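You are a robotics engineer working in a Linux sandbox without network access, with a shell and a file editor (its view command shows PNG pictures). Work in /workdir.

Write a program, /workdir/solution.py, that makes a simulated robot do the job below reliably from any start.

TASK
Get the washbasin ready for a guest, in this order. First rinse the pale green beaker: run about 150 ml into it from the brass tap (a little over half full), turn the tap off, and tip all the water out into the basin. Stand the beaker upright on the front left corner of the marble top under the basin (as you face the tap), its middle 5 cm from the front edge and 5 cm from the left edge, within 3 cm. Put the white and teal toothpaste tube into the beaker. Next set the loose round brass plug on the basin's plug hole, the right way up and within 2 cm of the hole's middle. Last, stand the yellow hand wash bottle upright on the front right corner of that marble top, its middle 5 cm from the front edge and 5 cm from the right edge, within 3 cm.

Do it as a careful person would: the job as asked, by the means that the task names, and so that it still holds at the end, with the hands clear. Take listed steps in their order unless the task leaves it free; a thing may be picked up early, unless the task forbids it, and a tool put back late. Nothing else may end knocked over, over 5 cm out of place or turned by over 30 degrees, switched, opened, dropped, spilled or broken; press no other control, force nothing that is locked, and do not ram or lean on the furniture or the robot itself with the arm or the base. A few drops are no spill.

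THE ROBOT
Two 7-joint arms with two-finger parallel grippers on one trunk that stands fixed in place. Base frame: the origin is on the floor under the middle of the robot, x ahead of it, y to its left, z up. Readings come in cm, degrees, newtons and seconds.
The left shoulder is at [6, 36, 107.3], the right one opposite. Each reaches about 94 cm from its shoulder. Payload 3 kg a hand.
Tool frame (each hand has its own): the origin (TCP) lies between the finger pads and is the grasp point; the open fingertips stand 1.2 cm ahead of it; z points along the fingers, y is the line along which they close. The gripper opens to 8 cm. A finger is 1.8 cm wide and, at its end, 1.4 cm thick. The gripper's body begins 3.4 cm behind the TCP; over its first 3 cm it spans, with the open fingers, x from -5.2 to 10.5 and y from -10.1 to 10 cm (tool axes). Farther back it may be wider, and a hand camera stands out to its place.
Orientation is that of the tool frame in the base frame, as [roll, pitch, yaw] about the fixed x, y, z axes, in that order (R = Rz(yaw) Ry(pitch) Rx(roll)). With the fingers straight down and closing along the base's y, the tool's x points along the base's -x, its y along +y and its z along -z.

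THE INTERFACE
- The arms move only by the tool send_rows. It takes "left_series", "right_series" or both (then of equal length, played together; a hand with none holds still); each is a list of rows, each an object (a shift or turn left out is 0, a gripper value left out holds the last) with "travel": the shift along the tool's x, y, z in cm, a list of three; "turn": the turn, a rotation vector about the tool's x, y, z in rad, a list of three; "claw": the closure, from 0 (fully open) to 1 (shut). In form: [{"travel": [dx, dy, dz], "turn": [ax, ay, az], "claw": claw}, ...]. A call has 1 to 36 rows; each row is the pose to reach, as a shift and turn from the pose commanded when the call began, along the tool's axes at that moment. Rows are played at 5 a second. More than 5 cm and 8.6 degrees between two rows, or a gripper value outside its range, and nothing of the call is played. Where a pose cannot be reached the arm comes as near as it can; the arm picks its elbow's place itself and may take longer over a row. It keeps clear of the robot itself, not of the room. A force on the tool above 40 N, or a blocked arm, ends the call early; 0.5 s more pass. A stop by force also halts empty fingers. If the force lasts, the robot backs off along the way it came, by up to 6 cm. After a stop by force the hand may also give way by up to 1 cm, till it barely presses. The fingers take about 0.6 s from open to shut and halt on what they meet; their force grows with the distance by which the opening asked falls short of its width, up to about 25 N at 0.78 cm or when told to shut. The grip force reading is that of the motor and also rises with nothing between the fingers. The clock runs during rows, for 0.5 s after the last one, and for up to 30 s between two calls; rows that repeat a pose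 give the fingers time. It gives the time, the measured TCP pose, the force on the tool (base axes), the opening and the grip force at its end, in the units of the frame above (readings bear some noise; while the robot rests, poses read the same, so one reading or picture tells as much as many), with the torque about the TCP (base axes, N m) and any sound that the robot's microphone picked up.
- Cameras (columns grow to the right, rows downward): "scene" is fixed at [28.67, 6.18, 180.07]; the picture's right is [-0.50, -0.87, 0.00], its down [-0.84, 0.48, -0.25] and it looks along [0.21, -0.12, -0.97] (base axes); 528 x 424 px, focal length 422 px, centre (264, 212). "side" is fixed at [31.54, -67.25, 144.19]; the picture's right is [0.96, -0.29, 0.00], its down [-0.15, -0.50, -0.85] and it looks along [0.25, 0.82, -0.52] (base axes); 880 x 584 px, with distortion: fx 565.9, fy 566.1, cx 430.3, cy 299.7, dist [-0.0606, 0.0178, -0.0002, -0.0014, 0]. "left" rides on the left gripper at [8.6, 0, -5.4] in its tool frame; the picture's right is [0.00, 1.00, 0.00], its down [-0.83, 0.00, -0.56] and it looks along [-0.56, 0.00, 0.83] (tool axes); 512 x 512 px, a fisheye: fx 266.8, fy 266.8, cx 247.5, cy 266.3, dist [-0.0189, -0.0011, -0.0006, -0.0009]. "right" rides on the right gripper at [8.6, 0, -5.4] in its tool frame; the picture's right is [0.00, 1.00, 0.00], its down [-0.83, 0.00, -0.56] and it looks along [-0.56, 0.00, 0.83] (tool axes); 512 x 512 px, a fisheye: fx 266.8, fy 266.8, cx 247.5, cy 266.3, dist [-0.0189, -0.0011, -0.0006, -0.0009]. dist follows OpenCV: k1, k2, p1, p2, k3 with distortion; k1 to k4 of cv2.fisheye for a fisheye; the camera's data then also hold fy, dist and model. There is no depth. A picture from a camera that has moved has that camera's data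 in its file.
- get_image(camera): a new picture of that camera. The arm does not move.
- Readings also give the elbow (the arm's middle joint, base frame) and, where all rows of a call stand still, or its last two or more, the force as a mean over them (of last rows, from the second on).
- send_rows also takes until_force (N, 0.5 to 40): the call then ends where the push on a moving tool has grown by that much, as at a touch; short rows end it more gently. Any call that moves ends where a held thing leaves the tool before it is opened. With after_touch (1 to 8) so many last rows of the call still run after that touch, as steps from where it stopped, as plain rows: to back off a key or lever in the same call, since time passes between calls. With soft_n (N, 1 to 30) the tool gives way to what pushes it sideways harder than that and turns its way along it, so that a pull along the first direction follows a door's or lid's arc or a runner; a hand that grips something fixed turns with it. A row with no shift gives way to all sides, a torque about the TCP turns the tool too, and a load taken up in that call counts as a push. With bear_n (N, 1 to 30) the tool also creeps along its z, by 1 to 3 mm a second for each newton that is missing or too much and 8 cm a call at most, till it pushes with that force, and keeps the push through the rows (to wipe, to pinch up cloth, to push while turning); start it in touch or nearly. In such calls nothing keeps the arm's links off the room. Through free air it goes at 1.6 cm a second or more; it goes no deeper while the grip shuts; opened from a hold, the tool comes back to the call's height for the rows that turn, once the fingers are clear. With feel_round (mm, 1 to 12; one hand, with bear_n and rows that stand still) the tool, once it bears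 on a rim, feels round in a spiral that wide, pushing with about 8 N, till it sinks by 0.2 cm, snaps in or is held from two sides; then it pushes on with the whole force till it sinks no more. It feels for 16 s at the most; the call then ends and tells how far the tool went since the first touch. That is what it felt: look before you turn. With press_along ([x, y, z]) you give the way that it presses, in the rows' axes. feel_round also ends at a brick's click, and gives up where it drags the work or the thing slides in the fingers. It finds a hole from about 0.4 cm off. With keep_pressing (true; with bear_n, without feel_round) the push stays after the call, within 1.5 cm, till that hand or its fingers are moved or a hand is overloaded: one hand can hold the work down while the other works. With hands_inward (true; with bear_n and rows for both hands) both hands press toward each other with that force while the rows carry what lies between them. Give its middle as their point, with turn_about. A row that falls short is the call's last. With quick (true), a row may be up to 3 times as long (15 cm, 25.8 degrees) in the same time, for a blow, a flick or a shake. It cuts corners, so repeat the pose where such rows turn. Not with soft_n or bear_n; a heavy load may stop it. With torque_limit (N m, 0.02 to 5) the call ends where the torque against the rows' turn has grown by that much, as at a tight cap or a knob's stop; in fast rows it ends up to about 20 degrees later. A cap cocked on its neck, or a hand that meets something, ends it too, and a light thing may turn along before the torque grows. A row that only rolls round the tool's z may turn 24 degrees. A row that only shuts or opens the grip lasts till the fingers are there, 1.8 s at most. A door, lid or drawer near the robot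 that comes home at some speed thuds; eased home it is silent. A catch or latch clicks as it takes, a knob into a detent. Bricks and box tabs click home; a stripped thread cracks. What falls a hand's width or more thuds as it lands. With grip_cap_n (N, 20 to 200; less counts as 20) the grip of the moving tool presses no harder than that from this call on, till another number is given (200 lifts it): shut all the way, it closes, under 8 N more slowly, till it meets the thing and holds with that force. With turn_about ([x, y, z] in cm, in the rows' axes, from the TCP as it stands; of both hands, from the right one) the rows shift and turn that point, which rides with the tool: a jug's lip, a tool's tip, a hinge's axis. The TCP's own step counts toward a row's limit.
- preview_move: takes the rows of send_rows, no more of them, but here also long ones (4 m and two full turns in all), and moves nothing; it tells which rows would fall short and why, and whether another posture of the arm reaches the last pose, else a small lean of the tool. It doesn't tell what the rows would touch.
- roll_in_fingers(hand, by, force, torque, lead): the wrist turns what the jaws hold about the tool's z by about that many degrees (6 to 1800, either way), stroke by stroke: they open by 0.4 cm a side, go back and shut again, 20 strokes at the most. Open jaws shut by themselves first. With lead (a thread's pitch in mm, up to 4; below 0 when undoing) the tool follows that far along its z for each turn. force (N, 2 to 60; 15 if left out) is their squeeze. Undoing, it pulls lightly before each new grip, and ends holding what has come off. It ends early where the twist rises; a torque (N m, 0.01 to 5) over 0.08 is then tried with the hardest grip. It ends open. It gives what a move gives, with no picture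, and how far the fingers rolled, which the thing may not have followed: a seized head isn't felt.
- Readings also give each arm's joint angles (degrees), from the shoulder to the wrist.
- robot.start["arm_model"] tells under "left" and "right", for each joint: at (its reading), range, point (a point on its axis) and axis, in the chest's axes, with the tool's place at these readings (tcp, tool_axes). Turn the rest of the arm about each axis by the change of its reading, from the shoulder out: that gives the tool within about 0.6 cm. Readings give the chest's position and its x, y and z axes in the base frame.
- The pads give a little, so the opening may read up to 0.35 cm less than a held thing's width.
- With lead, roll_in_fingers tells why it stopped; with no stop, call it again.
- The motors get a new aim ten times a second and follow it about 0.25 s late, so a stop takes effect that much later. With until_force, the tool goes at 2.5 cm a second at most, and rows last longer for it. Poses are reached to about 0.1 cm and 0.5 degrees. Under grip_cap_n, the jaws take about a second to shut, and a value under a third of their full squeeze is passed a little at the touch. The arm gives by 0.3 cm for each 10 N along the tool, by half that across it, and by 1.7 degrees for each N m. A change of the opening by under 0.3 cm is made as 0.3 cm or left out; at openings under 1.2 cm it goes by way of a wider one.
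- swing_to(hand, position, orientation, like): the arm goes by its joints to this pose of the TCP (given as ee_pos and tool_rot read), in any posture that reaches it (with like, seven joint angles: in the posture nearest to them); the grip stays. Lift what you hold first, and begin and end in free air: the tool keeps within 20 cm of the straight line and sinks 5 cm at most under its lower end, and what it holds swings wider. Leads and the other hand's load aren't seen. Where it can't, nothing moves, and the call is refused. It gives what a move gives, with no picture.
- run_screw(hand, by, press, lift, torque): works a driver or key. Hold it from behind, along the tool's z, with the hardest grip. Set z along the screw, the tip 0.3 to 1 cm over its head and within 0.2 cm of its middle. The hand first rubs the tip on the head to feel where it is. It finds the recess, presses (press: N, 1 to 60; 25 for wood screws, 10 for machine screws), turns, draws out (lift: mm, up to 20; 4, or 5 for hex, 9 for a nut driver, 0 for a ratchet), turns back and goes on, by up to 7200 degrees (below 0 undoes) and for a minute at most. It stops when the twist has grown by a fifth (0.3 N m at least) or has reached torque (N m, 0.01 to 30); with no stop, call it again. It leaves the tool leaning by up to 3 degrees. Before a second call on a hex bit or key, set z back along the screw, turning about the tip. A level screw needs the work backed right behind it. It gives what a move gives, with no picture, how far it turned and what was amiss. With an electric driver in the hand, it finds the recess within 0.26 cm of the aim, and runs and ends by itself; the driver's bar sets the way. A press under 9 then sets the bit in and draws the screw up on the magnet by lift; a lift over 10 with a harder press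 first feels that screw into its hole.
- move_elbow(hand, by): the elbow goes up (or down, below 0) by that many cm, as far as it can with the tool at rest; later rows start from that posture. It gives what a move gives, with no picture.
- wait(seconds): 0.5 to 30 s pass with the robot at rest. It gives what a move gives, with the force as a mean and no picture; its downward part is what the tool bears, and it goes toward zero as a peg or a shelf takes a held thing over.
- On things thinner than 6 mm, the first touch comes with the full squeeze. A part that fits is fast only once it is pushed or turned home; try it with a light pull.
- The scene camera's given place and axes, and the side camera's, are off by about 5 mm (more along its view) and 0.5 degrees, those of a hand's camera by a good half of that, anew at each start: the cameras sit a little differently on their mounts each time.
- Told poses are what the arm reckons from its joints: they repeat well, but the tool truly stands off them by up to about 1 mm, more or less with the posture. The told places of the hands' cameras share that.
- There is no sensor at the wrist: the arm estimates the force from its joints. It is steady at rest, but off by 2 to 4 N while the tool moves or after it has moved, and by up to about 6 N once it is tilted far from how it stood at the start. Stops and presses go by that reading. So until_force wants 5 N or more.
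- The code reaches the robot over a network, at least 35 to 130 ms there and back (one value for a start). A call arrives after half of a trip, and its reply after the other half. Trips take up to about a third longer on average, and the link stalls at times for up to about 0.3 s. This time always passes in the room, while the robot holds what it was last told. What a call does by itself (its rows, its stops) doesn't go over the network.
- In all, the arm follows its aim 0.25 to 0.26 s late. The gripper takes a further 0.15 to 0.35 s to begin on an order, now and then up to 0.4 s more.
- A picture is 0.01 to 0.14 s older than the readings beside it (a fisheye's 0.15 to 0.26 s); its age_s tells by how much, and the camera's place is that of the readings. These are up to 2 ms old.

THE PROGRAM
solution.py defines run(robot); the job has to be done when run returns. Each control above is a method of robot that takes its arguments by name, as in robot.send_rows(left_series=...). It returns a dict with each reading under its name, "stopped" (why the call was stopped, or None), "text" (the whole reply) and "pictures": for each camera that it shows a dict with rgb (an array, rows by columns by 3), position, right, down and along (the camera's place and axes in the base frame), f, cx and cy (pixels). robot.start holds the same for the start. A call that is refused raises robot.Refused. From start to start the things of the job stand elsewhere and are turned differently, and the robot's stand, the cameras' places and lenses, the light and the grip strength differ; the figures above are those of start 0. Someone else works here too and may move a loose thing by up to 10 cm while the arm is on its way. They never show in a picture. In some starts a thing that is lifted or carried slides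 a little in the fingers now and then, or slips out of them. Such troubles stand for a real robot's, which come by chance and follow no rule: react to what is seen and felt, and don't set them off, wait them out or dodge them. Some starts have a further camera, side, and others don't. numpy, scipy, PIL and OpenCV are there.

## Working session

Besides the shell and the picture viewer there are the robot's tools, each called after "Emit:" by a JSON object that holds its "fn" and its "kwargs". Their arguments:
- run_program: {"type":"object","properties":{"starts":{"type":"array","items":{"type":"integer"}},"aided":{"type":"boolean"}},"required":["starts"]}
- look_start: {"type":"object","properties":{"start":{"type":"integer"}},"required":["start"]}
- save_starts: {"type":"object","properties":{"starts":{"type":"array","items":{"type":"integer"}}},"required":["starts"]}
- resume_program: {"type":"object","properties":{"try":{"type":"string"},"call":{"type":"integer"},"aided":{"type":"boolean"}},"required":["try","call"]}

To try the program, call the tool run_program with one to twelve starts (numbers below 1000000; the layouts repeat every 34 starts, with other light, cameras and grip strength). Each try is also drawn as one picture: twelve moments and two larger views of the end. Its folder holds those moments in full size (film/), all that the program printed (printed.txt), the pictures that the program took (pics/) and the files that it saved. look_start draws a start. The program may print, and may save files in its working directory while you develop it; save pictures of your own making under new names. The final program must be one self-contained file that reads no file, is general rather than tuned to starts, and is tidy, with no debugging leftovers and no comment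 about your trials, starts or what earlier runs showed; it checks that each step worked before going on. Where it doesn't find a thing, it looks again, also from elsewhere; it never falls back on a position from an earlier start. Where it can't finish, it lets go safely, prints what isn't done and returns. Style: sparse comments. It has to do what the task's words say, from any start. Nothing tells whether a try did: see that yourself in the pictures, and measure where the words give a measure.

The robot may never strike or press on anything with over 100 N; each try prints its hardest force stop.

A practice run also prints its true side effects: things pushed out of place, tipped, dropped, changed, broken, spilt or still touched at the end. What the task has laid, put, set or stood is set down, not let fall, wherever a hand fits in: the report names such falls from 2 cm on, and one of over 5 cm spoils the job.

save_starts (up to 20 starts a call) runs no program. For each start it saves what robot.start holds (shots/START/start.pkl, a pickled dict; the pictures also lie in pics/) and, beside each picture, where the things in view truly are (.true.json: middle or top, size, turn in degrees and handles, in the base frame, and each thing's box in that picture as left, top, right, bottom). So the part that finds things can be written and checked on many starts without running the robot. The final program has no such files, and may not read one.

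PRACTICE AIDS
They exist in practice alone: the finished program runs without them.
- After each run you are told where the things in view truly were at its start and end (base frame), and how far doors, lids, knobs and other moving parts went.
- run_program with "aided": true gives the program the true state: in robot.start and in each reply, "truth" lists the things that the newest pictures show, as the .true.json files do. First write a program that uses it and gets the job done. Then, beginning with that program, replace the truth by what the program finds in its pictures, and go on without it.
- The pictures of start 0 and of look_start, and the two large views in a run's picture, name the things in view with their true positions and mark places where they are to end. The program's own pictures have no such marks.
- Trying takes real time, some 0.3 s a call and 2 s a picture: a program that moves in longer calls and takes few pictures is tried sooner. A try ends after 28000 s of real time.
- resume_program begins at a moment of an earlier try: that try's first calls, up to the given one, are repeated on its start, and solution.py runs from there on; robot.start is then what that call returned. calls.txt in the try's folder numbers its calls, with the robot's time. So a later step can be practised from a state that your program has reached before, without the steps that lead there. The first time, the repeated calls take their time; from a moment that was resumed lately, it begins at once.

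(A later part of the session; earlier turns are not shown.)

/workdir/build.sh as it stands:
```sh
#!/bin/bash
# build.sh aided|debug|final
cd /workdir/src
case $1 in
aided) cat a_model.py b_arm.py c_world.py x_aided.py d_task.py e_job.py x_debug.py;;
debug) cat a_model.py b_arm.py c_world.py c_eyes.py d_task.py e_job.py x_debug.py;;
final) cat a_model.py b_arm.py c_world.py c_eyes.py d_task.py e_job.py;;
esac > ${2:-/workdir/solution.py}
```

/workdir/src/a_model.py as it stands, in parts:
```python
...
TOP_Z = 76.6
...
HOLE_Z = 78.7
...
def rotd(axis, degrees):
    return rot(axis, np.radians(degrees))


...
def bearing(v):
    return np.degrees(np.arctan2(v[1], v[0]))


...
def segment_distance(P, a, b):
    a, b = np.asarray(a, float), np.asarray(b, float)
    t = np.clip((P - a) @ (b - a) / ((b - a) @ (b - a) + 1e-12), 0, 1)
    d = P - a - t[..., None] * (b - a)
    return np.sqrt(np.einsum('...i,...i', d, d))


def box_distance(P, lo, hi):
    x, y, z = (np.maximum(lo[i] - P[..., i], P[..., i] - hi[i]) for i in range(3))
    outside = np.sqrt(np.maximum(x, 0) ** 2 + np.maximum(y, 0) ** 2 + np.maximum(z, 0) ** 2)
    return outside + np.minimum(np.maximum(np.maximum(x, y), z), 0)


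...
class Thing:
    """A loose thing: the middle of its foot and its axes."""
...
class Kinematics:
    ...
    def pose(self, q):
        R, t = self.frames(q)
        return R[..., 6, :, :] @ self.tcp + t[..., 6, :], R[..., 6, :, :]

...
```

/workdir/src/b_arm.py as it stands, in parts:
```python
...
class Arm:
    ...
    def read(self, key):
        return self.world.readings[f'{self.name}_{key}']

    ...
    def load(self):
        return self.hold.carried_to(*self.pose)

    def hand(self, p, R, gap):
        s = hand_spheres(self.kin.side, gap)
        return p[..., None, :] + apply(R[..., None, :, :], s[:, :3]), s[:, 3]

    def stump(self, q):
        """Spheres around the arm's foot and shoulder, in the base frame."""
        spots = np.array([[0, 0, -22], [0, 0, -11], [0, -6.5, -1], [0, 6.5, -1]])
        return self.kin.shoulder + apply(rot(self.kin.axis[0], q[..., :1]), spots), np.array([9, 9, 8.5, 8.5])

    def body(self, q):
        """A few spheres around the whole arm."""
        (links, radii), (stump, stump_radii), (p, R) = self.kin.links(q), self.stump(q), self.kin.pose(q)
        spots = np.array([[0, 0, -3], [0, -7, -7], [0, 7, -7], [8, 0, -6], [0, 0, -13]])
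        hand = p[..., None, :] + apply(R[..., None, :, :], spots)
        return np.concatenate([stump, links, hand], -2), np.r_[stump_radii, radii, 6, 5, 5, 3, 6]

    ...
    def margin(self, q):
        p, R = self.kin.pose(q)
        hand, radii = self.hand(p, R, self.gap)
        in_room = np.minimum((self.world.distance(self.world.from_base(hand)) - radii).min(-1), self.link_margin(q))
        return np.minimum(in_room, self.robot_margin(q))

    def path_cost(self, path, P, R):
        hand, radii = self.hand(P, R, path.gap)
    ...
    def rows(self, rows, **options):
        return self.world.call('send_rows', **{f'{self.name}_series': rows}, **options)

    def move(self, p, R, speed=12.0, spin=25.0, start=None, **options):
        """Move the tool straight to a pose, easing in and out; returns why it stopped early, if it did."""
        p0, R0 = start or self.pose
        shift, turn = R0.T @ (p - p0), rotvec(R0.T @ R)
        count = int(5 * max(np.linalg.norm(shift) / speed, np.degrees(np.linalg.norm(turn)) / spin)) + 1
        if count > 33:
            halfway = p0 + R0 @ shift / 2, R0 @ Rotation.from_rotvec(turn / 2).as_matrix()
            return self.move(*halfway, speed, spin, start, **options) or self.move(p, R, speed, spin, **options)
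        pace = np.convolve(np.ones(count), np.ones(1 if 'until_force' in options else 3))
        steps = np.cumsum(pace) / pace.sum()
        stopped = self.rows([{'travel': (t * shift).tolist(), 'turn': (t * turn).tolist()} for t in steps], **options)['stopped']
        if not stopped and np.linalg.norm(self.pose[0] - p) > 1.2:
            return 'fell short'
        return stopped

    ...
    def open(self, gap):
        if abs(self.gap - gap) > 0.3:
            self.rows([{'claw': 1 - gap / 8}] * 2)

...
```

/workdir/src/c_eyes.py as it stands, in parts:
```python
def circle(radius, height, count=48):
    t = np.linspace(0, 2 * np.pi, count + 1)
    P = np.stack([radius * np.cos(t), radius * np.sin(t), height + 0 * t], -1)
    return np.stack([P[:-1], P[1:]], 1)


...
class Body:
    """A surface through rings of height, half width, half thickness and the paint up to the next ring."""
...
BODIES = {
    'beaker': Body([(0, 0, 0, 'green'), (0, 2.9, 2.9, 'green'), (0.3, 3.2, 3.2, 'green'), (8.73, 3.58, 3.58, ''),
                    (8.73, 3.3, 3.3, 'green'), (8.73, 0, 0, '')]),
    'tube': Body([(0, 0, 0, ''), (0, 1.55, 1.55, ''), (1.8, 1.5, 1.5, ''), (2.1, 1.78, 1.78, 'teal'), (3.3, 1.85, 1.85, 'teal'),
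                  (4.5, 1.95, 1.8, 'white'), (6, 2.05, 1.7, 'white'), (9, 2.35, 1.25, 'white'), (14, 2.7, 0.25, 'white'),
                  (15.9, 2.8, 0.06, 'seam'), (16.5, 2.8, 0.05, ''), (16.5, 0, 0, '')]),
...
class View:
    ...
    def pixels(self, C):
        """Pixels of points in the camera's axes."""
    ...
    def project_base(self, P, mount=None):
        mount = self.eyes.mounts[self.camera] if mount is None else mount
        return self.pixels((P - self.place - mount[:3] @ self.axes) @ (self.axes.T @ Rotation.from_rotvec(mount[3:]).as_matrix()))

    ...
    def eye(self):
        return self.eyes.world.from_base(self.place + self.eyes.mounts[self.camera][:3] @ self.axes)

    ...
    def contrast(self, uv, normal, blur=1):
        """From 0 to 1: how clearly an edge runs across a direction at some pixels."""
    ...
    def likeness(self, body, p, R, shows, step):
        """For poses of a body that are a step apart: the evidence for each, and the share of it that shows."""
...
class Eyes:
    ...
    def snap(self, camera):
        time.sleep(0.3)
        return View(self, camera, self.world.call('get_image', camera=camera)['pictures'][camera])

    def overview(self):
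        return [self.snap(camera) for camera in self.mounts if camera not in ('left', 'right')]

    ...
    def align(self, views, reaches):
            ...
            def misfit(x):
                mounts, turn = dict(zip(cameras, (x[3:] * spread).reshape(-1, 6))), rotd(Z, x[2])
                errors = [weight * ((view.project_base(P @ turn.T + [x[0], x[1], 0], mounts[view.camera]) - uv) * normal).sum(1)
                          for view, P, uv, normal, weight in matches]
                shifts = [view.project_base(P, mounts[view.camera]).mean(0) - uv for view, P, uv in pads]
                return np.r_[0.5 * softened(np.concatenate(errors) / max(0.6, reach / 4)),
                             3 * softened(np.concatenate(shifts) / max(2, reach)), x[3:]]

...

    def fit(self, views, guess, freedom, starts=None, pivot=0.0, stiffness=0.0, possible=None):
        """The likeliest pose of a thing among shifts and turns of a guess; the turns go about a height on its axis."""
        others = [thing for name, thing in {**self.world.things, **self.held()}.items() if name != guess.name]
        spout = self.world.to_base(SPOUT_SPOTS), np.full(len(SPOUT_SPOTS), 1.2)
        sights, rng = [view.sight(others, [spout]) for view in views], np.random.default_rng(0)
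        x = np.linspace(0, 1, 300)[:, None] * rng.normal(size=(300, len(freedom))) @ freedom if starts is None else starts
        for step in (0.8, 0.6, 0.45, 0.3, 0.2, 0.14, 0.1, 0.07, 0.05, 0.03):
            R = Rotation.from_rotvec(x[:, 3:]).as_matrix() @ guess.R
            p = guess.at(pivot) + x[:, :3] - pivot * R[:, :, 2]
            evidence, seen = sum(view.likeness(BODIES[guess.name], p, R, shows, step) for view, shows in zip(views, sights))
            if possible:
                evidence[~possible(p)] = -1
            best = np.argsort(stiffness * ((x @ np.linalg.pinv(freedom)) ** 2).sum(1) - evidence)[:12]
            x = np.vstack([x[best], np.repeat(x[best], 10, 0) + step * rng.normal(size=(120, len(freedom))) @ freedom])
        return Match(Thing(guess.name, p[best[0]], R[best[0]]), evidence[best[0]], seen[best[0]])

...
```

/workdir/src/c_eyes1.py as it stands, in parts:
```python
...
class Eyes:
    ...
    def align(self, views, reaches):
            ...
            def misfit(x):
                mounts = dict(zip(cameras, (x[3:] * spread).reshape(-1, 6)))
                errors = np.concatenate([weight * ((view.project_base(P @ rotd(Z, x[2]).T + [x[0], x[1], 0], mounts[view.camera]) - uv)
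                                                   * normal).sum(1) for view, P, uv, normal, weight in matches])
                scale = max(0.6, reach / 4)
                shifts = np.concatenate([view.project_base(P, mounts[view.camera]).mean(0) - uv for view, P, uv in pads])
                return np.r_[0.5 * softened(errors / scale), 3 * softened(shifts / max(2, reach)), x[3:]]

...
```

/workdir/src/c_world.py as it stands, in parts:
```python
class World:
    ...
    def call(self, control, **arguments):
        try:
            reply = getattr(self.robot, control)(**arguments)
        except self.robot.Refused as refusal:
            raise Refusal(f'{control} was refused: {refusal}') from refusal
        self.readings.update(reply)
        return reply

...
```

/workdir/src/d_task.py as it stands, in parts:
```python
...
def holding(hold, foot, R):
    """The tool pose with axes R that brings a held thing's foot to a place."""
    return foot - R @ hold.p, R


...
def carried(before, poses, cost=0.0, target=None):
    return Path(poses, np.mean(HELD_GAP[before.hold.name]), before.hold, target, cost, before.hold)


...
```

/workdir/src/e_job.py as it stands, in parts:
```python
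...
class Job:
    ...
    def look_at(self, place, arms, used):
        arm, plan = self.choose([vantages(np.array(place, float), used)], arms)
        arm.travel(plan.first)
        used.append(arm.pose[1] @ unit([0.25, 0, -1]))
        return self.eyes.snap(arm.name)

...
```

```bash
cd /workdir && cat src/e_job.py
```

```text
WATER_ML = 150
ML_PER_N = 1000 / 9.81
EASY_PLAN = 10
MOST_ATTEMPTS, MOST_FAILURES = 24, 6
SIGHTS = [(-5, -20.5, 80), (-16, 10, 80), (-8, 19.5, 80), (9, -20.5, 80), (0, 0, 84), (-19.5, 0, 80), (9, 19.5, 80)]


class Job:
    def __init__(self, robot):
        self.world = World(robot)
        self.left, self.right = Arm('left', self.world), Arm('right', self.world)
        self.left.other, self.right.other = self.right, self.left
        self.eyes = Eyes(self.world, self.left, self.right)
        self.things = self.world.things
        self.water = 0.0
        self.surveyed = self.rinsed = self.over = False
        self.lever_plans = None

    def park(self, arm):
        """Fold an arm away from the washbasin and from the other arm."""
        if arm.rest is None:
            postures = np.radians([(a, b, 0, d, 0, 95, 0) for a in range(-120, 121, 15) for b in (-35, -50) for d in (130, 145, 158)])
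            spots = arm.body(postures)[0]
            apart = np.linalg.norm(self.world.from_base(spots)[..., :2] - (-10, 0), axis=-1).min(1)
            aside = (spots[..., 1] * np.sign(arm.kin.shoulder[1])).min(1)
            arm.rest = postures[np.argmin(2 * shortfall(arm.margin(postures), 2, 10) - np.minimum(apart, 48) / 6
                                          - np.minimum(aside, 25) / 8 + np.abs(postures - arm.q)[:, :2].sum(1) / 2)]
        if np.abs(arm.rest - arm.q).max() > 0.3:
            arm.travel(arm.rest)

    def choose(self, stages, arms, easy=EASY_PLAN):
        """The first arm that has an easy plan, else the one with the best; the other arm is parked."""
        offers = []
        for arm in arms:
            self.park(arm.other)
            try:
                offers.append((arm, arm.plan(stages, anywhere=True)))
            except Trouble:
                continue
            if offers[-1][1].cost < easy:
                break
        if not offers:
            raise Trouble('no arm finds a free way')
        return min(offers, key=lambda offer: offer[1].cost)

    def look_at(self, place, arms, used):
        arm, plan = self.choose([vantages(np.array(place, float), used)], arms)
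        arm.travel(plan.first)
        used.append(arm.pose[1] @ unit([0.25, 0, -1]))
        return self.eyes.snap(arm.name)

    def survey(self):
        """Find the washbasin, then measure it and the hands' cameras from closer by."""
        self.eyes.locate()
        self.park(self.left)
        self.park(self.right)
        views, used = self.eyes.overview(), []
        for place, arm in zip(SIGHTS, (self.right, self.right, self.left)):
            views.append(self.look_at(place, [arm, arm.other], used))
        self.eyes.calibrate(views)
        self.surveyed = True
        self.eyes.search(views)

    def find_missing(self):
        """Look from one place after another until every loose thing is found."""
        views, used = [], []
        likely = [place for name, place in self.world.last_places.items() if name not in self.things]
        for place in likely * 2 + SIGHTS * 2:
            if len(self.things) == len(SHAPES):
                return
            arms = [self.right, self.left] if place[1] < 15 else [self.left, self.right]
            views = views[-3:] + [self.look_at(place, arms, used)] + self.eyes.overview()[:1]
            self.eyes.search(views)
        if len(self.things) < len(SHAPES):
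            self.over = True
            raise Trouble('not found: ' + ', '.join(set(SHAPES) - set(self.things)))

    def pick(self, name, grips, stages, arms):
        """Take a thing, looking at it again from close by before the fingers go in."""
        for arm in arms:
            if arm.hold and arm.hold.name == name:
                return arm
        thing = self.things[name]
        arm, plan = self.choose([grasps(thing, grips)] + stages, arms)
        arm.open(OPENING[name])
        try:
            arm.travel(plan.first)
        except Halted:
            arm.shunned.append(plan.first)
            raise
        path = plan.paths[0]
        for force in (10, 7):
            seen = self.eyes.confirm(arm, name, 1.5)
            shift = seen.at(path.hold.height) - thing.at(path.hold.height)
            try:
                path = arm.plan([closing_in(path, [(p + shift, R) for p, R in path.poses[1:]], seen)] + stages).paths[0]
                arm.follow(path.poses[:1], speed=2.5, until_force=force)
            except Trouble:
                arm.shunned.append(plan.first)
                raise
            thing = seen
        arm.shut(HELD_GAP[name][1])
        arm.hold = thing.pinched_by(*arm.pose)
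        self.check_load(arm)
        return arm

    def check_grip(self, arm):
        """Tell from the opening whether the thing is still held, and where the fingers are on the tapering tube."""
        hold = arm.hold
        if not HELD_GAP[hold.name][0] < arm.gap < HELD_GAP[hold.name][1]:
            self.world.forget(hold.name)
            arm.hold = None
            raise Trouble(f'the {hold.name} is not in the fingers')
        if hold.name == 'tube':
            slide = TUBE_TIP - arm.gap / TUBE_TAPER + hold.p @ hold.R[:, 2]
            arm.hold = Thing('tube', hold.at(-slide), hold.R)

    def check_load(self, arm):
        self.check_grip(arm)
        self.eyes.in_hand(arm)
        self.check_grip(arm)

    def convey(self, arm, path, poses, speed):
        """Follow poses of a path, making good after each leg what the load is felt to have slid."""
        for p, R in poses:
            for _ in range(2):
                hold = arm.hold
                arm.follow([(p + R @ (path.hold.p - hold.p), R)], speed=speed)
                self.check_grip(arm)
                if offset(hold, arm.hold) < 0.3:
                    break

    def carry(self, arm, stages, count):
        """Play the first stages of a plan, checking the grip and planning anew after each."""
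        for i in range(count):
            path = arm.plan(stages[i:]).paths[0]
            self.convey(arm, path, path.poses, speed=4 if stages[i] is raising else 7)
            self.check_load(arm)

    def moved_vessel(self, arm, name):
        """How far the vessel under the held thing has moved; if it is gone, the thing is put back."""
        known = self.things[name]
        try:
            return self.eyes.confirm(arm, name, 1.5).p - known.p
        except Trouble:
            self.things[name] = known
            self.start_afresh()
            raise

    def lower(self, arm, goal, R):
        """Lower the held thing until it stands at a goal."""
        last, height = np.inf, arm.load.p[2] - goal[2]
        while height > 0.15 and last - height > 0.25:
            above, speed = (1.5, 2.5) if height > 2.2 else (-0.3, 1.0)
            arm.move(*holding(arm.hold, goal + above * Z, R), speed=speed, until_force=6)
            self.check_grip(arm)
            last, height = height, arm.load.p[2] - goal[2]
        if height > 2.5:
            arm.move(arm.pose[0] + 3 * Z, R, speed=4)
            raise Trouble(f'the {arm.hold.name} met something on its way down')

    def set_down(self, arm, stage):
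        """Carry the held thing to where a stage ends, stand it there and let go."""
        name = arm.hold.name
        path = arm.plan([stage, letting_go]).paths[0]
        self.convey(arm, path, path.poses[:-1], speed=5)
        self.check_load(arm)
        moved = self.moved_vessel(arm, path.target) if path.target else 0
        path, away = arm.plan([settling(path, moved), letting_go]).paths
        self.convey(arm, path, path.poses[:1], speed=3)
        p, R = path.poses[-1]
        thing = path.hold.carried_to(p, R)
        self.lower(arm, thing.p, R)
        shift = arm.pose[0] - p
        arm.open(OPENING[name])
        self.things[name], arm.hold = thing, None
        for (p, R), speed in zip(away.poses, (4, 12)):
            arm.follow([(p + shift, R)], speed=speed)
        self.eyes.confirm(arm, name, 8)

    def weigh(self, seconds=0.5):
        """The time and the load on the beaker's hand, in ml of water above an unknown offset."""
        reply = self.world.call('wait', seconds=seconds)
        return reply['time_s'] - seconds / 2, -reply['right_mean force'][2] * ML_PER_N

    def flow(self, weights):
        return theilslopes(*np.array(weights).T[::-1])[0]

    def fill(self):
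        """Pull the lever, time the flow by the beaker's gain in weight and shut the tap again."""
        arm = self.left
        plan = arm.plan([lever_grasps], anywhere=True)
        arm.open(3.5)
        arm.travel(plan.first)
        shift = self.eyes.lever(arm)
        view, near, grip = [(p + shift, R) for p, R in plan.paths[0].poses[:3]]

        def lever_at(angle):
            p, R = on_lever(angle, grip[0] - shift, grip[1])
            return p + shift, R

        arm.follow([near], speed=8)
        arm.follow([grip], speed=2.5, until_force=7)
        arm.shut(1.2, force=20)
        if not 0.7 < arm.gap < 1.6:
            raise Trouble('the lever is not in the fingers')
        self.check_grip(self.right)
        try:
            arm.move(*lever_at(11), speed=3, start=grip)
            began = self.world.readings['time_s']
            weights = [self.weigh() for _ in range(3)]
            while True:
                rate = self.flow(weights)
                left = began + (WATER_ML - self.water) / max(rate, 1e-3) - 1.5 - self.world.readings['time_s']
                if left < 1.7 or rate < 3 or self.right.gap < HELD_GAP['beaker'][0]:
                    break
                weights.append(self.weigh())
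            time.sleep(np.clip(left, 0, 1.7) * (rate >= 3))
        finally:
            arm.move(*lever_at(-4.5), speed=3, start=lever_at(11))
        self.water += max(rate, 0) * (self.world.readings['time_s'] - began - 0.3)
        if self.flow([self.weigh() for _ in range(4)]) > 3:
            arm.move(*lever_at(-9), speed=2, until_force=20)
        arm.move(*lever_at(-1.5), start=lever_at(-4.5))
        arm.open(3.5)
        arm.follow([near, view], speed=6)
        self.park(arm)
        if self.water < 0.85 * WATER_ML:
            raise Trouble('too little water ran into the beaker')

    def pour(self, stages):
        arm = self.right
        poses = arm.plan(stages).paths[0].poses
        arm.follow(poses[:2], speed=5, spin=20)
        arm.follow(poses[2:6], speed=4, spin=10)
        self.weigh(3)
        self.check_grip(arm)
        self.water, self.rinsed = 0.0, True
        arm.follow(poses[6:], speed=7)
        self.check_load(arm)

    def pouring_cost(self, place, stages):
        beaker = self.things['beaker']
        self.things['beaker'] = Thing('beaker', place)
        try:
            return self.choose([grasps(self.things['beaker'], POURING_GRIPS)] + stages, [self.right])[1].cost
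        except Trouble:
            return np.inf
        finally:
            self.things['beaker'] = beaker

    def rinse(self):
        """The right hand holds the beaker; where it can hardly get at it, the beaker is first moved forward."""
        arm, beaker = self.right, self.things['beaker']
        if not arm.hold:
            self.park(arm)
            self.lever_plans = self.left.plans([lever_grasps], anywhere=True)
        stages = [raising, under_tap(self.lever_plans), tipping, over_basin(BEAKER_GOAL), letting_go]
        cost = 0 if arm.hold else self.pouring_cost(beaker.p, stages)
        if cost > 14:
            places = [rotd(Z, angle) @ corner(beaker, 1.7) for angle in (0, 7)]
            costs = [self.pouring_cost(place, stages) + 2 * i for i, place in enumerate(places)]
            if min(costs) < cost - 4:
                self.move_along_top('beaker', places[np.argmin(costs)], [self.left, self.right])
        self.pick('beaker', POURING_GRIPS, stages, [arm])
        if self.water < 0.85 * WATER_ML:
            self.carry(arm, stages, 2)
            self.fill()
        self.pour(stages[2:])

    def move_along_top(self, name, goal, arms):
        stage = along_top(goal)
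        self.set_down(self.pick(name, GRIPS[name], [stage, letting_go], arms), stage)

    def move_over_rim(self, name, stage):
        stages = [raising, stage, letting_go]
        arm = self.pick(name, GRIPS[name], stages, [self.right, self.left])
        self.carry(arm, stages, 1)
        self.set_down(arm, stage)

    def stand_beaker(self):
        if self.right.hold:
            self.set_down(self.right, over_basin(BEAKER_GOAL))
        else:
            self.move_along_top('beaker', BEAKER_GOAL, [self.left, self.right])

    def put_tube(self):
        self.move_over_rim('tube', over_basin(self.things['beaker'].at(BEAKER_FLOOR), 'beaker'))

    def set_plug(self):
        self.move_over_rim('plug', onto_hole)

    def stand_bottle(self):
        self.move_along_top('bottle', BOTTLE_GOAL, [self.right, self.left])

    def stands(self, name, goal, within, lean=8, height=0):
        thing = self.things.get(name)
        return (thing is not None and name not in self.eyes.held() and thing.lean < lean
                and np.linalg.norm(thing.at(height) - height * Z - goal) < within)

    def steps_left(self):
        beaker = self.things.get('beaker')
        steps = [('rinse the beaker', self.rinse, self.rinsed),
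                 ('stand the beaker on the front left corner', self.stand_beaker, self.stands('beaker', BEAKER_GOAL, 2)),
                 ('put the tube into the beaker', self.put_tube, beaker and self.stands('tube', beaker.p, 3, 35, 6)),
                 ('set the plug on the plug hole', self.set_plug, self.stands('plug', PLUG_GOAL, 1.4, 20)),
                 ('stand the bottle on the front right corner', self.stand_bottle, self.stands('bottle', BOTTLE_GOAL, 2))]
        return [(words, action) for words, action, done in steps if not done]

    def recover(self):
        """After a trouble: notice what has left the fingers and bring empty hands into free air."""
        for arm in (self.left, self.right):
            try:
                if arm.hold:
                    self.check_grip(arm)
            except Trouble as trouble:
                print(trouble)
            if not arm.hold and arm.margin(arm.q) < 2:
                arm.open(max(arm.gap, 4.5))
                arm.withdraw()

    def let_go(self, arm):
        """Stand a held thing back or on a free corner; failing that, lower it until it rests."""
        name = arm.hold.name
        for goal in (self.things[name].p, BEAKER_GOAL, BOTTLE_GOAL):
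            goal = flat(goal) + TOP_Z * Z
            if arm.hold:
                self.attempt(self.move_along_top, name, goal, [arm])
            if arm.hold:
                self.attempt(self.move_over_rim, name, over_basin(goal))
        if not arm.hold:
            return
        p, R = arm.pose
        arm.move(p - (arm.load.p[2] - TOP_Z) * Z, R, speed=2.5, until_force=6)
        arm.open(OPENING[name])
        self.world.forget(name)
        arm.hold = None
        arm.withdraw()

    def start_afresh(self):
        """Empty the hands and doubt all that was seen so far."""
        for arm in (self.left, self.right):
            if arm.hold:
                self.let_go(arm)
        for name in list(self.things):
            self.world.forget(name)

    def attempt(self, action, *arguments):
        try:
            action(*arguments)
            return True
        except Trouble as trouble:
            print('Trouble:', trouble)
            if action != self.recover:
                self.attempt(self.recover)
            return False

    def advance(self):
        """Do the next step; when none is left, look everything over once more."""
        if not self.surveyed:
            self.survey()
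        self.find_missing()
        if not self.steps_left():
            self.start_afresh()
            self.find_missing()
        steps = self.steps_left()
        self.over = not steps
        if steps:
            steps[0][1]()

    def run(self):
        failures = 0
        for _ in range(MOST_ATTEMPTS):
            failures = 0 if self.attempt(self.advance) else failures + 1
            if self.over or failures >= MOST_FAILURES:
                break
            if failures == 3:
                self.attempt(self.start_afresh)
        for arm in (self.left, self.right):
            if arm.hold:
                self.attempt(self.let_go, arm)
            self.attempt(self.park, arm)
        self.eyes.overview()
        for words, _ in self.steps_left():
            print('Not done:', words)


def run(robot):
    Job(robot).run()
```

```bash
cd /workdir && cp -r src bak/src5 && awk 'length > 120 {print FILENAME": "FNR": "length": "$0}' src/a_model.py src/b_arm.py src/c_world.py src/c_eyes.py src/d_task.py src/e_job.py; which pyflakes flake8 black pylint; python -m pyflakes --version
```

```text
src/b_arm.py: 79: 121:         return np.array(self.read('ee_pos')), Rotation.from_euler('xyz', self.read('tool_rot'), degrees=True).as_matrix()
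src/b_arm.py: 122: 128:         trunk = np.minimum(box_distance(C, (-22, -51, 0), (17.5, 51, 74)), segment_distance(C, (-16, 0, 74), (-16, 0, 160)) - 9)
src/b_arm.py: 242: 127:                 aim = np.clip(ends[0] + rng.uniform() * (goal - ends[0]) + rng.normal(size=7) * rng.uniform(0.1, 1), low, high)
src/b_arm.py: 276: 124:                                       orientation=Rotation.from_matrix(R).as_euler('xyz', degrees=True).tolist())['stopped']
src/b_arm.py: 311: 129:         stopped = self.rows([{'travel': (t * shift).tolist(), 'turn': (t * turn).tolist()} for t in steps], **options)['stopped']
src/c_eyes.py: 28: 130:         self.sides = np.concatenate([np.stack([face[:-1], face[1:]], 2), np.stack([face, np.roll(face, 1, 1)], 2)]).reshape(-1, 2)
src/c_eyes.py: 55: 128:     'tube': Body([(0, 0, 0, ''), (0, 1.55, 1.55, ''), (1.8, 1.5, 1.5, ''), (2.1, 1.78, 1.78, 'teal'), (3.3, 1.85, 1.85, 'teal'),
src/c_eyes.py: 56: 121:                   (4.5, 1.95, 1.8, 'white'), (6, 2.05, 1.7, 'white'), (9, 2.35, 1.25, 'white'), (14, 2.7, 0.25, 'white'),
src/c_eyes.py: 58: 128:     'plug': Body([(0, 0, 0, ''), (0, 2.05, 2.05, ''), (0.7, 2.2, 2.2, ''), (0.78, 2.63, 2.63, 'gold'), (1.08, 2.6, 2.6, 'gold'),
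src/c_eyes.py: 59: 123:                   (1.3, 0.5, 0.5, 'gold'), (2.4, 0.5, 0.5, 'gold'), (2.45, 0.82, 0.82, 'gold'), (2.95, 0.78, 0.78, 'gold'),
src/c_eyes.py: 61: 123:     'bottle': Body([(0, 0, 0, 'yellow'), (0, 2.0, 2.0, 'yellow'), (0.35, 2.34, 2.34, 'yellow'), (12, 2.33, 2.33, 'yellow'),
src/c_eyes.py: 62: 131:                     (13.2, 1.9, 1.9, 'yellow'), (14.3, 1.0, 1.0, 'yellow'), (15.7, 1.0, 1.0, 'black'), (15.7, 1.22, 1.22, 'black'),
src/c_eyes.py: 90: 121:     """Whether an upright vessel with its mouth at the origin hides points from an eye; it is dark from some depth on."""
src/c_eyes.py: 96: 126:     return (below > 0) & np.where(here < inner, (last > inner) | (P[..., 2] < -gloom), least < np.minimum(here, outer) - 0.15)
src/c_eyes.py: 139: 127:         self.robot = [arm.body(arm.q) if arm.name != camera else [part[:8] for part in arm.hand(*arm.kin.pose(arm.q), arm.gap)]
src/c_eyes.py: 159: 131:                 a, b = a * gain + 2 * k[2] * a * b + k[3] * (r2 + 2 * a * a), b * gain + 2 * k[3] * a * b + k[2] * (r2 + 2 * b * b)
src/c_eyes.py: 164: 130:         return self.pixels((P - self.place - mount[:3] @ self.axes) @ (self.axes.T @ Rotation.from_rotvec(mount[3:]).as_matrix()))
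src/c_eyes.py: 231: 134:         parts = [(1.0, 1.0, pose, length / np.bincount(pose, length)[pose], shows(ends.mean(1), uv), self.contrast(uv, normal, blur))]
src/c_eyes.py: 290: 145:                 inside = cv2.fillPoly(np.zeros((70, 60), np.float32), [np.round((outline - [left, top]) * 8).astype(np.int32)], 1, cv2.LINE_8, 3)
src/c_eyes.py: 300: 125:         spread = np.concatenate([np.array([0.2, 0.2, 0.4, 0.004, 0.004, 0.004]) * (1 if camera in ('left', 'right') else 1.8)
src/c_eyes.py: 315: 128:                 errors = [weight * ((view.project_base(P @ turn.T + [x[0], x[1], 0], mounts[view.camera]) - uv) * normal).sum(1)
src/c_eyes.py: 321: 123:             start = np.r_[world.origin[:2], bearing(world.axes[:, 0]), np.concatenate(list(self.mounts.values())) / spread]
src/c_eyes.py: 329: 121:         """Measure the vanity and the cameras from closer by; the basin and the marble tell each camera's colour cast."""
src/c_eyes.py: 332: 125:         white = np.concatenate([circle(r, z)[:, 0] for r, z in ((8, 79.3), (12, 80.2), (16, 85), (17.5, 87), (20.5, TOP_Z))])
src/c_eyes.py: 347: 122:         x = np.linspace(0, 1, 300)[:, None] * rng.normal(size=(300, len(freedom))) @ freedom if starts is None else starts
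src/c_eyes.py: 351: 124:             evidence, seen = sum(view.likeness(BODIES[guess.name], p, R, shows, step) for view, shows in zip(views, sights))
src/c_eyes.py: 382: 128:         parts, shades = [np.concatenate([circle(r, HOLE_Z, 16)[:, 0] for r in radii]) for radii in ((1.2, 1.6, 2), (2.75,))], []
src/c_eyes.py: 395: 140:         match = self.fit(views, Thing('plug', HOLE_Z * Z), np.diag([1, 1, 0.05, 0.03, 0.03, 0])[:5], x[reach < 2 if covered else reach > 6])
src/d_task.py: 145: 127:             poses = [holding(before.hold, middle + high, rotd(Z, -angle / 2) @ R)] + [holding(before.hold, f, R) for f in feet]
src/e_job.py: 24: 134:             postures = np.radians([(a, b, 0, d, 0, 95, 0) for a in range(-120, 121, 15) for b in (-35, -50) for d in (130, 145, 158)])
src/e_job.py: 306: 121:                  ('stand the beaker on the front left corner', self.stand_beaker, self.stands('beaker', BEAKER_GOAL, 2)),
src/e_job.py: 309: 122:                  ('stand the bottle on the front right corner', self.stand_bottle, self.stands('bottle', BOTTLE_GOAL, 2))]which: no pyflakes in (/usr/local/sbin:/usr/local/bin:/usr/sbin:/usr/bin:/sbin:/bin)
which: no flake8 in (/usr/local/sbin:/usr/local/bin:/usr/sbin:/usr/bin:/sbin:/bin)
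which: no black in (/usr/local/sbin:/usr/local/bin:/usr/sbin:/usr/bin:/sbin:/bin)
which: no pylint in (/usr/local/sbin:/usr/local/bin:/usr/sbin:/usr/bin:/sbin:/bin)
python3.13: No module named pyflakes
```

```bash
cd /workdir && cat > tidy1.py <<'EOF'
def sub(path, pairs):
    s = open(path).read()
    for a, b in pairs:
        assert s.count(a) == 1, (path, a, s.count(a))
        s = s.replace(a, b)
    open(path, 'w').write(s)

sub('src/b_arm.py', [
("""        return np.array(self.read('ee_pos')), Rotation.from_euler('xyz', self.read('tool_rot'), degrees=True).as_matrix()
""", """        turn = Rotation.from_euler('xyz', self.read('tool_rot'), degrees=True)
        return np.array(self.read('ee_pos')), turn.as_matrix()
"""),
("""        trunk = np.minimum(box_distance(C, (-22, -51, 0), (17.5, 51, 74)), segment_distance(C, (-16, 0, 74), (-16, 0, 160)) - 9)
""", """        trunk = np.minimum(box_distance(C, (-22, -51, 0), (17.5, 51, 74)),
                           segment_distance(C, (-16, 0, 74), (-16, 0, 160)) - 9)
"""),
("""                aim = np.clip(ends[0] + rng.uniform() * (goal - ends[0]) + rng.normal(size=7) * rng.uniform(0.1, 1), low, high)
""", """                between = ends[0] + rng.uniform() * (goal - ends[0])
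                aim = np.clip(between + rng.normal(size=7) * rng.uniform(0.1, 1), low, high)
"""),
("""        p, R = self.kin.pose(q)
        try:
            stopped = self.world.call('swing_to', hand=self.name, position=p.tolist(), like=np.degrees(q).tolist(),
                                      orientation=Rotation.from_matrix(R).as_euler('xyz', degrees=True).tolist())['stopped']
""", """        p, R = self.kin.pose(q)
        angles = Rotation.from_matrix(R).as_euler('xyz', degrees=True)
        try:
            stopped = self.world.call('swing_to', hand=self.name, position=p.tolist(), orientation=angles.tolist(),
                                      like=np.degrees(q).tolist())['stopped']
"""),
("""        steps = np.cumsum(pace) / pace.sum()
        stopped = self.rows([{'travel': (t * shift).tolist(), 'turn': (t * turn).tolist()} for t in steps], **options)['stopped']
""", """        rows = [{'travel': (t * shift).tolist(), 'turn': (t * turn).tolist()} for t in np.cumsum(pace) / pace.sum()]
        stopped = self.rows(rows, **options)['stopped']
"""),
])

sub('src/c_eyes.py', [
("""        self.sides = np.concatenate([np.stack([face[:-1], face[1:]], 2), np.stack([face, np.roll(face, 1, 1)], 2)]).reshape(-1, 2)
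""", """        neighbours = np.stack([face[:-1], face[1:]], 2), np.stack([face, np.roll(face, 1, 1)], 2)
        self.sides = np.concatenate(neighbours).reshape(-1, 2)
"""),
("""    'tube': Body([(0, 0, 0, ''), (0, 1.55, 1.55, ''), (1.8, 1.5, 1.5, ''), (2.1, 1.78, 1.78, 'teal'), (3.3, 1.85, 1.85, 'teal'),
                  (4.5, 1.95, 1.8, 'white'), (6, 2.05, 1.7, 'white'), (9, 2.35, 1.25, 'white'), (14, 2.7, 0.25, 'white'),
                  (15.9, 2.8, 0.06, 'seam'), (16.5, 2.8, 0.05, ''), (16.5, 0, 0, '')]),
    'plug': Body([(0, 0, 0, ''), (0, 2.05, 2.05, ''), (0.7, 2.2, 2.2, ''), (0.78, 2.63, 2.63, 'gold'), (1.08, 2.6, 2.6, 'gold'),
                  (1.3, 0.5, 0.5, 'gold'), (2.4, 0.5, 0.5, 'gold'), (2.45, 0.82, 0.82, 'gold'), (2.95, 0.78, 0.78, 'gold'),
                  (2.95, 0, 0, '')]),
    'bottle': Body([(0, 0, 0, 'yellow'), (0, 2.0, 2.0, 'yellow'), (0.35, 2.34, 2.34, 'yellow'), (12, 2.33, 2.33, 'yellow'),
                    (13.2, 1.9, 1.9, 'yellow'), (14.3, 1.0, 1.0, 'yellow'), (15.7, 1.0, 1.0, 'black'), (15.7, 1.22, 1.22, 'black'),
                    (17, 1.2, 1.2, 'black'), (17, 0, 0, '')]),
""", """    'tube': Body([(0, 0, 0, ''), (0, 1.55, 1.55, ''), (1.8, 1.5, 1.5, ''), (2.1, 1.78, 1.78, 'teal'),
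                  (3.3, 1.85, 1.85, 'teal'), (4.5, 1.95, 1.8, 'white'), (6, 2.05, 1.7, 'white'),
                  (9, 2.35, 1.25, 'white'), (14, 2.7, 0.25, 'white'), (15.9, 2.8, 0.06, 'seam'),
                  (16.5, 2.8, 0.05, ''), (16.5, 0, 0, '')]),
    'plug': Body([(0, 0, 0, ''), (0, 2.05, 2.05, ''), (0.7, 2.2, 2.2, ''), (0.78, 2.63, 2.63, 'gold'),
                  (1.08, 2.6, 2.6, 'gold'), (1.3, 0.5, 0.5, 'gold'), (2.4, 0.5, 0.5, 'gold'),
                  (2.45, 0.82, 0.82, 'gold'), (2.95, 0.78, 0.78, 'gold'), (2.95, 0, 0, '')]),
    'bottle': Body([(0, 0, 0, 'yellow'), (0, 2.0, 2.0, 'yellow'), (0.35, 2.34, 2.34, 'yellow'),
                    (12, 2.33, 2.33, 'yellow'), (13.2, 1.9, 1.9, 'yellow'), (14.3, 1.0, 1.0, 'yellow'),
                    (15.7, 1.0, 1.0, 'black'), (15.7, 1.22, 1.22, 'black'), (17, 1.2, 1.2, 'black'), (17, 0, 0, '')]),
"""),
('''    """Whether an upright vessel with its mouth at the origin hides points from an eye; it is dark from some depth on."""
''', '''    """Whether an upright vessel, its mouth at the origin and dark from some depth on, hides points from an eye."""
'''),
("""    return (below > 0) & np.where(here < inner, (last > inner) | (P[..., 2] < -gloom), least < np.minimum(here, outer) - 0.15)
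""", """    sunk = (last > inner) | (P[..., 2] < -gloom)
    return (below > 0) & np.where(here < inner, sunk, least < np.minimum(here, outer) - 0.15)
"""),
("""        self.robot = [arm.body(arm.q) if arm.name != camera else [part[:8] for part in arm.hand(*arm.kin.pose(arm.q), arm.gap)]
                      for arm in eyes.arms]
""", """        self.robot = [arm.fingers() if arm.name == camera else arm.body(arm.q) for arm in eyes.arms]
"""),
("""                a, b = a * gain + 2 * k[2] * a * b + k[3] * (r2 + 2 * a * a), b * gain + 2 * k[3] * a * b + k[2] * (r2 + 2 * b * b)
""", """                a, b = (a * gain + 2 * k[2] * a * b + k[3] * (r2 + 2 * a * a),
                        b * gain + 2 * k[3] * a * b + k[2] * (r2 + 2 * b * b))
"""),
("""        return self.pixels((P - self.place - mount[:3] @ self.axes) @ (self.axes.T @ Rotation.from_rotvec(mount[3:]).as_matrix()))
""", """        axes = self.axes.T @ Rotation.from_rotvec(mount[3:]).as_matrix()
        return self.pixels((P - self.place - mount[:3] @ self.axes) @ axes)
"""),
("""        parts = [(1.0, 1.0, pose, length / np.bincount(pose, length)[pose], shows(ends.mean(1), uv), self.contrast(uv, normal, blur))]
""", """        share = length / np.bincount(pose, length)[pose]
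        parts = [(1.0, 1.0, pose, share, shows(ends.mean(1), uv), self.contrast(uv, normal, blur))]
"""),
("""                inside = cv2.fillPoly(np.zeros((70, 60), np.float32), [np.round((outline - [left, top]) * 8).astype(np.int32)], 1, cv2.LINE_8, 3)
""", """                eighths = np.round((outline - [left, top]) * 8).astype(np.int32)
                inside = cv2.fillPoly(np.zeros((70, 60), np.float32), [eighths], 1, cv2.LINE_8, 3)
"""),
("""        spread = np.concatenate([np.array([0.2, 0.2, 0.4, 0.004, 0.004, 0.004]) * (1 if camera in ('left', 'right') else 1.8)
                                 for camera in cameras])
""", """        looseness = [1 if camera in ('left', 'right') else 1.8 for camera in cameras]
        spread = np.outer(looseness, [0.2, 0.2, 0.4, 0.004, 0.004, 0.004]).ravel()
"""),
("""                mounts, turn = dict(zip(cameras, (x[3:] * spread).reshape(-1, 6))), rotd(Z, x[2])
                errors = [weight * ((view.project_base(P @ turn.T + [x[0], x[1], 0], mounts[view.camera]) - uv) * normal).sum(1)
                          for view, P, uv, normal, weight in matches]
""", """                mounts = dict(zip(cameras, (x[3:] * spread).reshape(-1, 6)))
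                at, turn = np.r_[x[:2], 0], rotd(Z, x[2])
                errors = [weight * ((view.project_base(at + P @ turn.T, mounts[view.camera]) - uv) * normal).sum(1)
                          for view, P, uv, normal, weight in matches]
"""),
("""            start = np.r_[world.origin[:2], bearing(world.axes[:, 0]), np.concatenate(list(self.mounts.values())) / spread]
""", """            start = np.r_[world.origin[:2], bearing(world.axes[:, 0]), np.ravel(list(self.mounts.values())) / spread]
"""),
('''        """Measure the vanity and the cameras from closer by; the basin and the marble tell each camera's colour cast."""
''', '''        """Measure the vanity and the cameras from closer by; the basin and the marble tell each colour cast."""
'''),
("""        white = np.concatenate([circle(r, z)[:, 0] for r, z in ((8, 79.3), (12, 80.2), (16, 85), (17.5, 87), (20.5, TOP_Z))])
""", """        rings = (8, 79.3), (12, 80.2), (16, 85), (17.5, 87), (20.5, TOP_Z)
        white = np.concatenate([circle(*ring)[:, 0] for ring in rings])
"""),
("""    def fit(self, views, guess, freedom, starts=None, pivot=0.0, stiffness=0.0, possible=None):
""", """    def fit(self, views, guess, freedom, x=None, pivot=0.0, stiffness=0.0, possible=None):
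"""),
('''        """The likeliest pose of a thing among shifts and turns of a guess; the turns go about a height on its axis."""
''', '''        """The likeliest pose of a thing among shifts and turns (x) of a guess about a height on its axis."""
'''),
("""        x = np.linspace(0, 1, 300)[:, None] * rng.normal(size=(300, len(freedom))) @ freedom if starts is None else starts
""", """        if x is None:
            x = np.linspace(0, 1, 300)[:, None] * rng.normal(size=(300, len(freedom))) @ freedom
"""),
("""            evidence, seen = sum(view.likeness(BODIES[guess.name], p, R, shows, step) for view, shows in zip(views, sights))
""", """            evidence, seen = sum(view.likeness(BODIES[guess.name], p, R, shows, step)
                                 for view, shows in zip(views, sights))
"""),
("""        parts, shades = [np.concatenate([circle(r, HOLE_Z, 16)[:, 0] for r in radii]) for radii in ((1.2, 1.6, 2), (2.75,))], []
""", """        parts = [np.concatenate([circle(r, HOLE_Z, 16)[:, 0] for r in radii]) for radii in ((1.2, 1.6, 2), (2.75,))]
        shades = []
"""),
("""        match = self.fit(views, Thing('plug', HOLE_Z * Z), np.diag([1, 1, 0.05, 0.03, 0.03, 0])[:5], x[reach < 2 if covered else reach > 6])
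""", """        x = x[reach < 2 if covered else reach > 6]
        match = self.fit(views, Thing('plug', HOLE_Z * Z), np.diag([1, 1, 0.05, 0.03, 0.03, 0])[:5], x)
"""),
])
sub('src/b_arm.py', [
("""    def stump(self, q):
""", """    def fingers(self):
        return [part[:8] for part in self.hand(*self.kin.pose(self.q), self.gap)]

    def stump(self, q):
"""),
])
sub('src/d_task.py', [
("""            poses = [holding(before.hold, middle + high, rotd(Z, -angle / 2) @ R)] + [holding(before.hold, f, R) for f in feet]
            yield carried(before, poses, abs(angle) / 90, into)
""", """            halfway = holding(before.hold, middle + high, rotd(Z, -angle / 2) @ R)
            yield carried(before, [halfway] + [holding(before.hold, f, R) for f in feet], abs(angle) / 90, into)
"""),
])
sub('src/e_job.py', [
("""            postures = np.radians([(a, b, 0, d, 0, 95, 0) for a in range(-120, 121, 15) for b in (-35, -50) for d in (130, 145, 158)])
""", """            postures = np.radians([(a, b, 0, d, 0, 95, 0)
                                   for a in range(-120, 121, 15) for b in (-35, -50) for d in (130, 145, 158)])
"""),
("'stand the beaker on the front left corner'", "'stand the beaker on the left corner'"),
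("'stand the bottle on the front right corner'", "'stand the bottle on the right corner'"),
])
EOF
python tidy1.py && awk 'length > 120 {print FILENAME": "FNR": "length": "$0}' src/a_model.py src/b_arm.py src/c_world.py src/c_eyes.py src/d_task.py src/e_job.py; grep -n "starts=" src/*.py; ./build.sh debug && python -c "import solution" && echo ok
```

```text
ok
```

```bash
cd /workdir && python - <<'EOF'
import pickle,glob
for f in sorted(glob.glob('shots/*/start.pkl'))[:6]:
    print(f, list(pickle.load(open(f,'rb'))['pictures']))
EOF
python - <<'EOF'
s=open('/workdir/src/e_job.py').read()
a="views = views[-3:] + [self.look_at(place, arms, used)] + self.eyes.overview()[:1]"
assert a in s
s=s.replace(a,"views = views[-3:] + [self.look_at(place, arms, used), self.eyes.snap('scene')]")
a="        self.eyes.overview()\n        for words"
assert a in s
s=s.replace(a,"        for words")
open('/workdir/src/e_job.py','w').write(s)
EOF
./build.sh debug && python -c "import solution" && echo ok
```

```text
shots/0/start.pkl ['scene', 'right', 'left', 'side']
shots/1/start.pkl ['scene', 'right', 'left', 'side']
shots/10/start.pkl ['scene', 'right', 'left', 'side']
shots/11/start.pkl ['scene', 'right', 'left', 'side']
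shots/12/start.pkl ['scene', 'right', 'left', 'side']
shots/13/start.pkl ['scene', 'right', 'left', 'side']
ok
```

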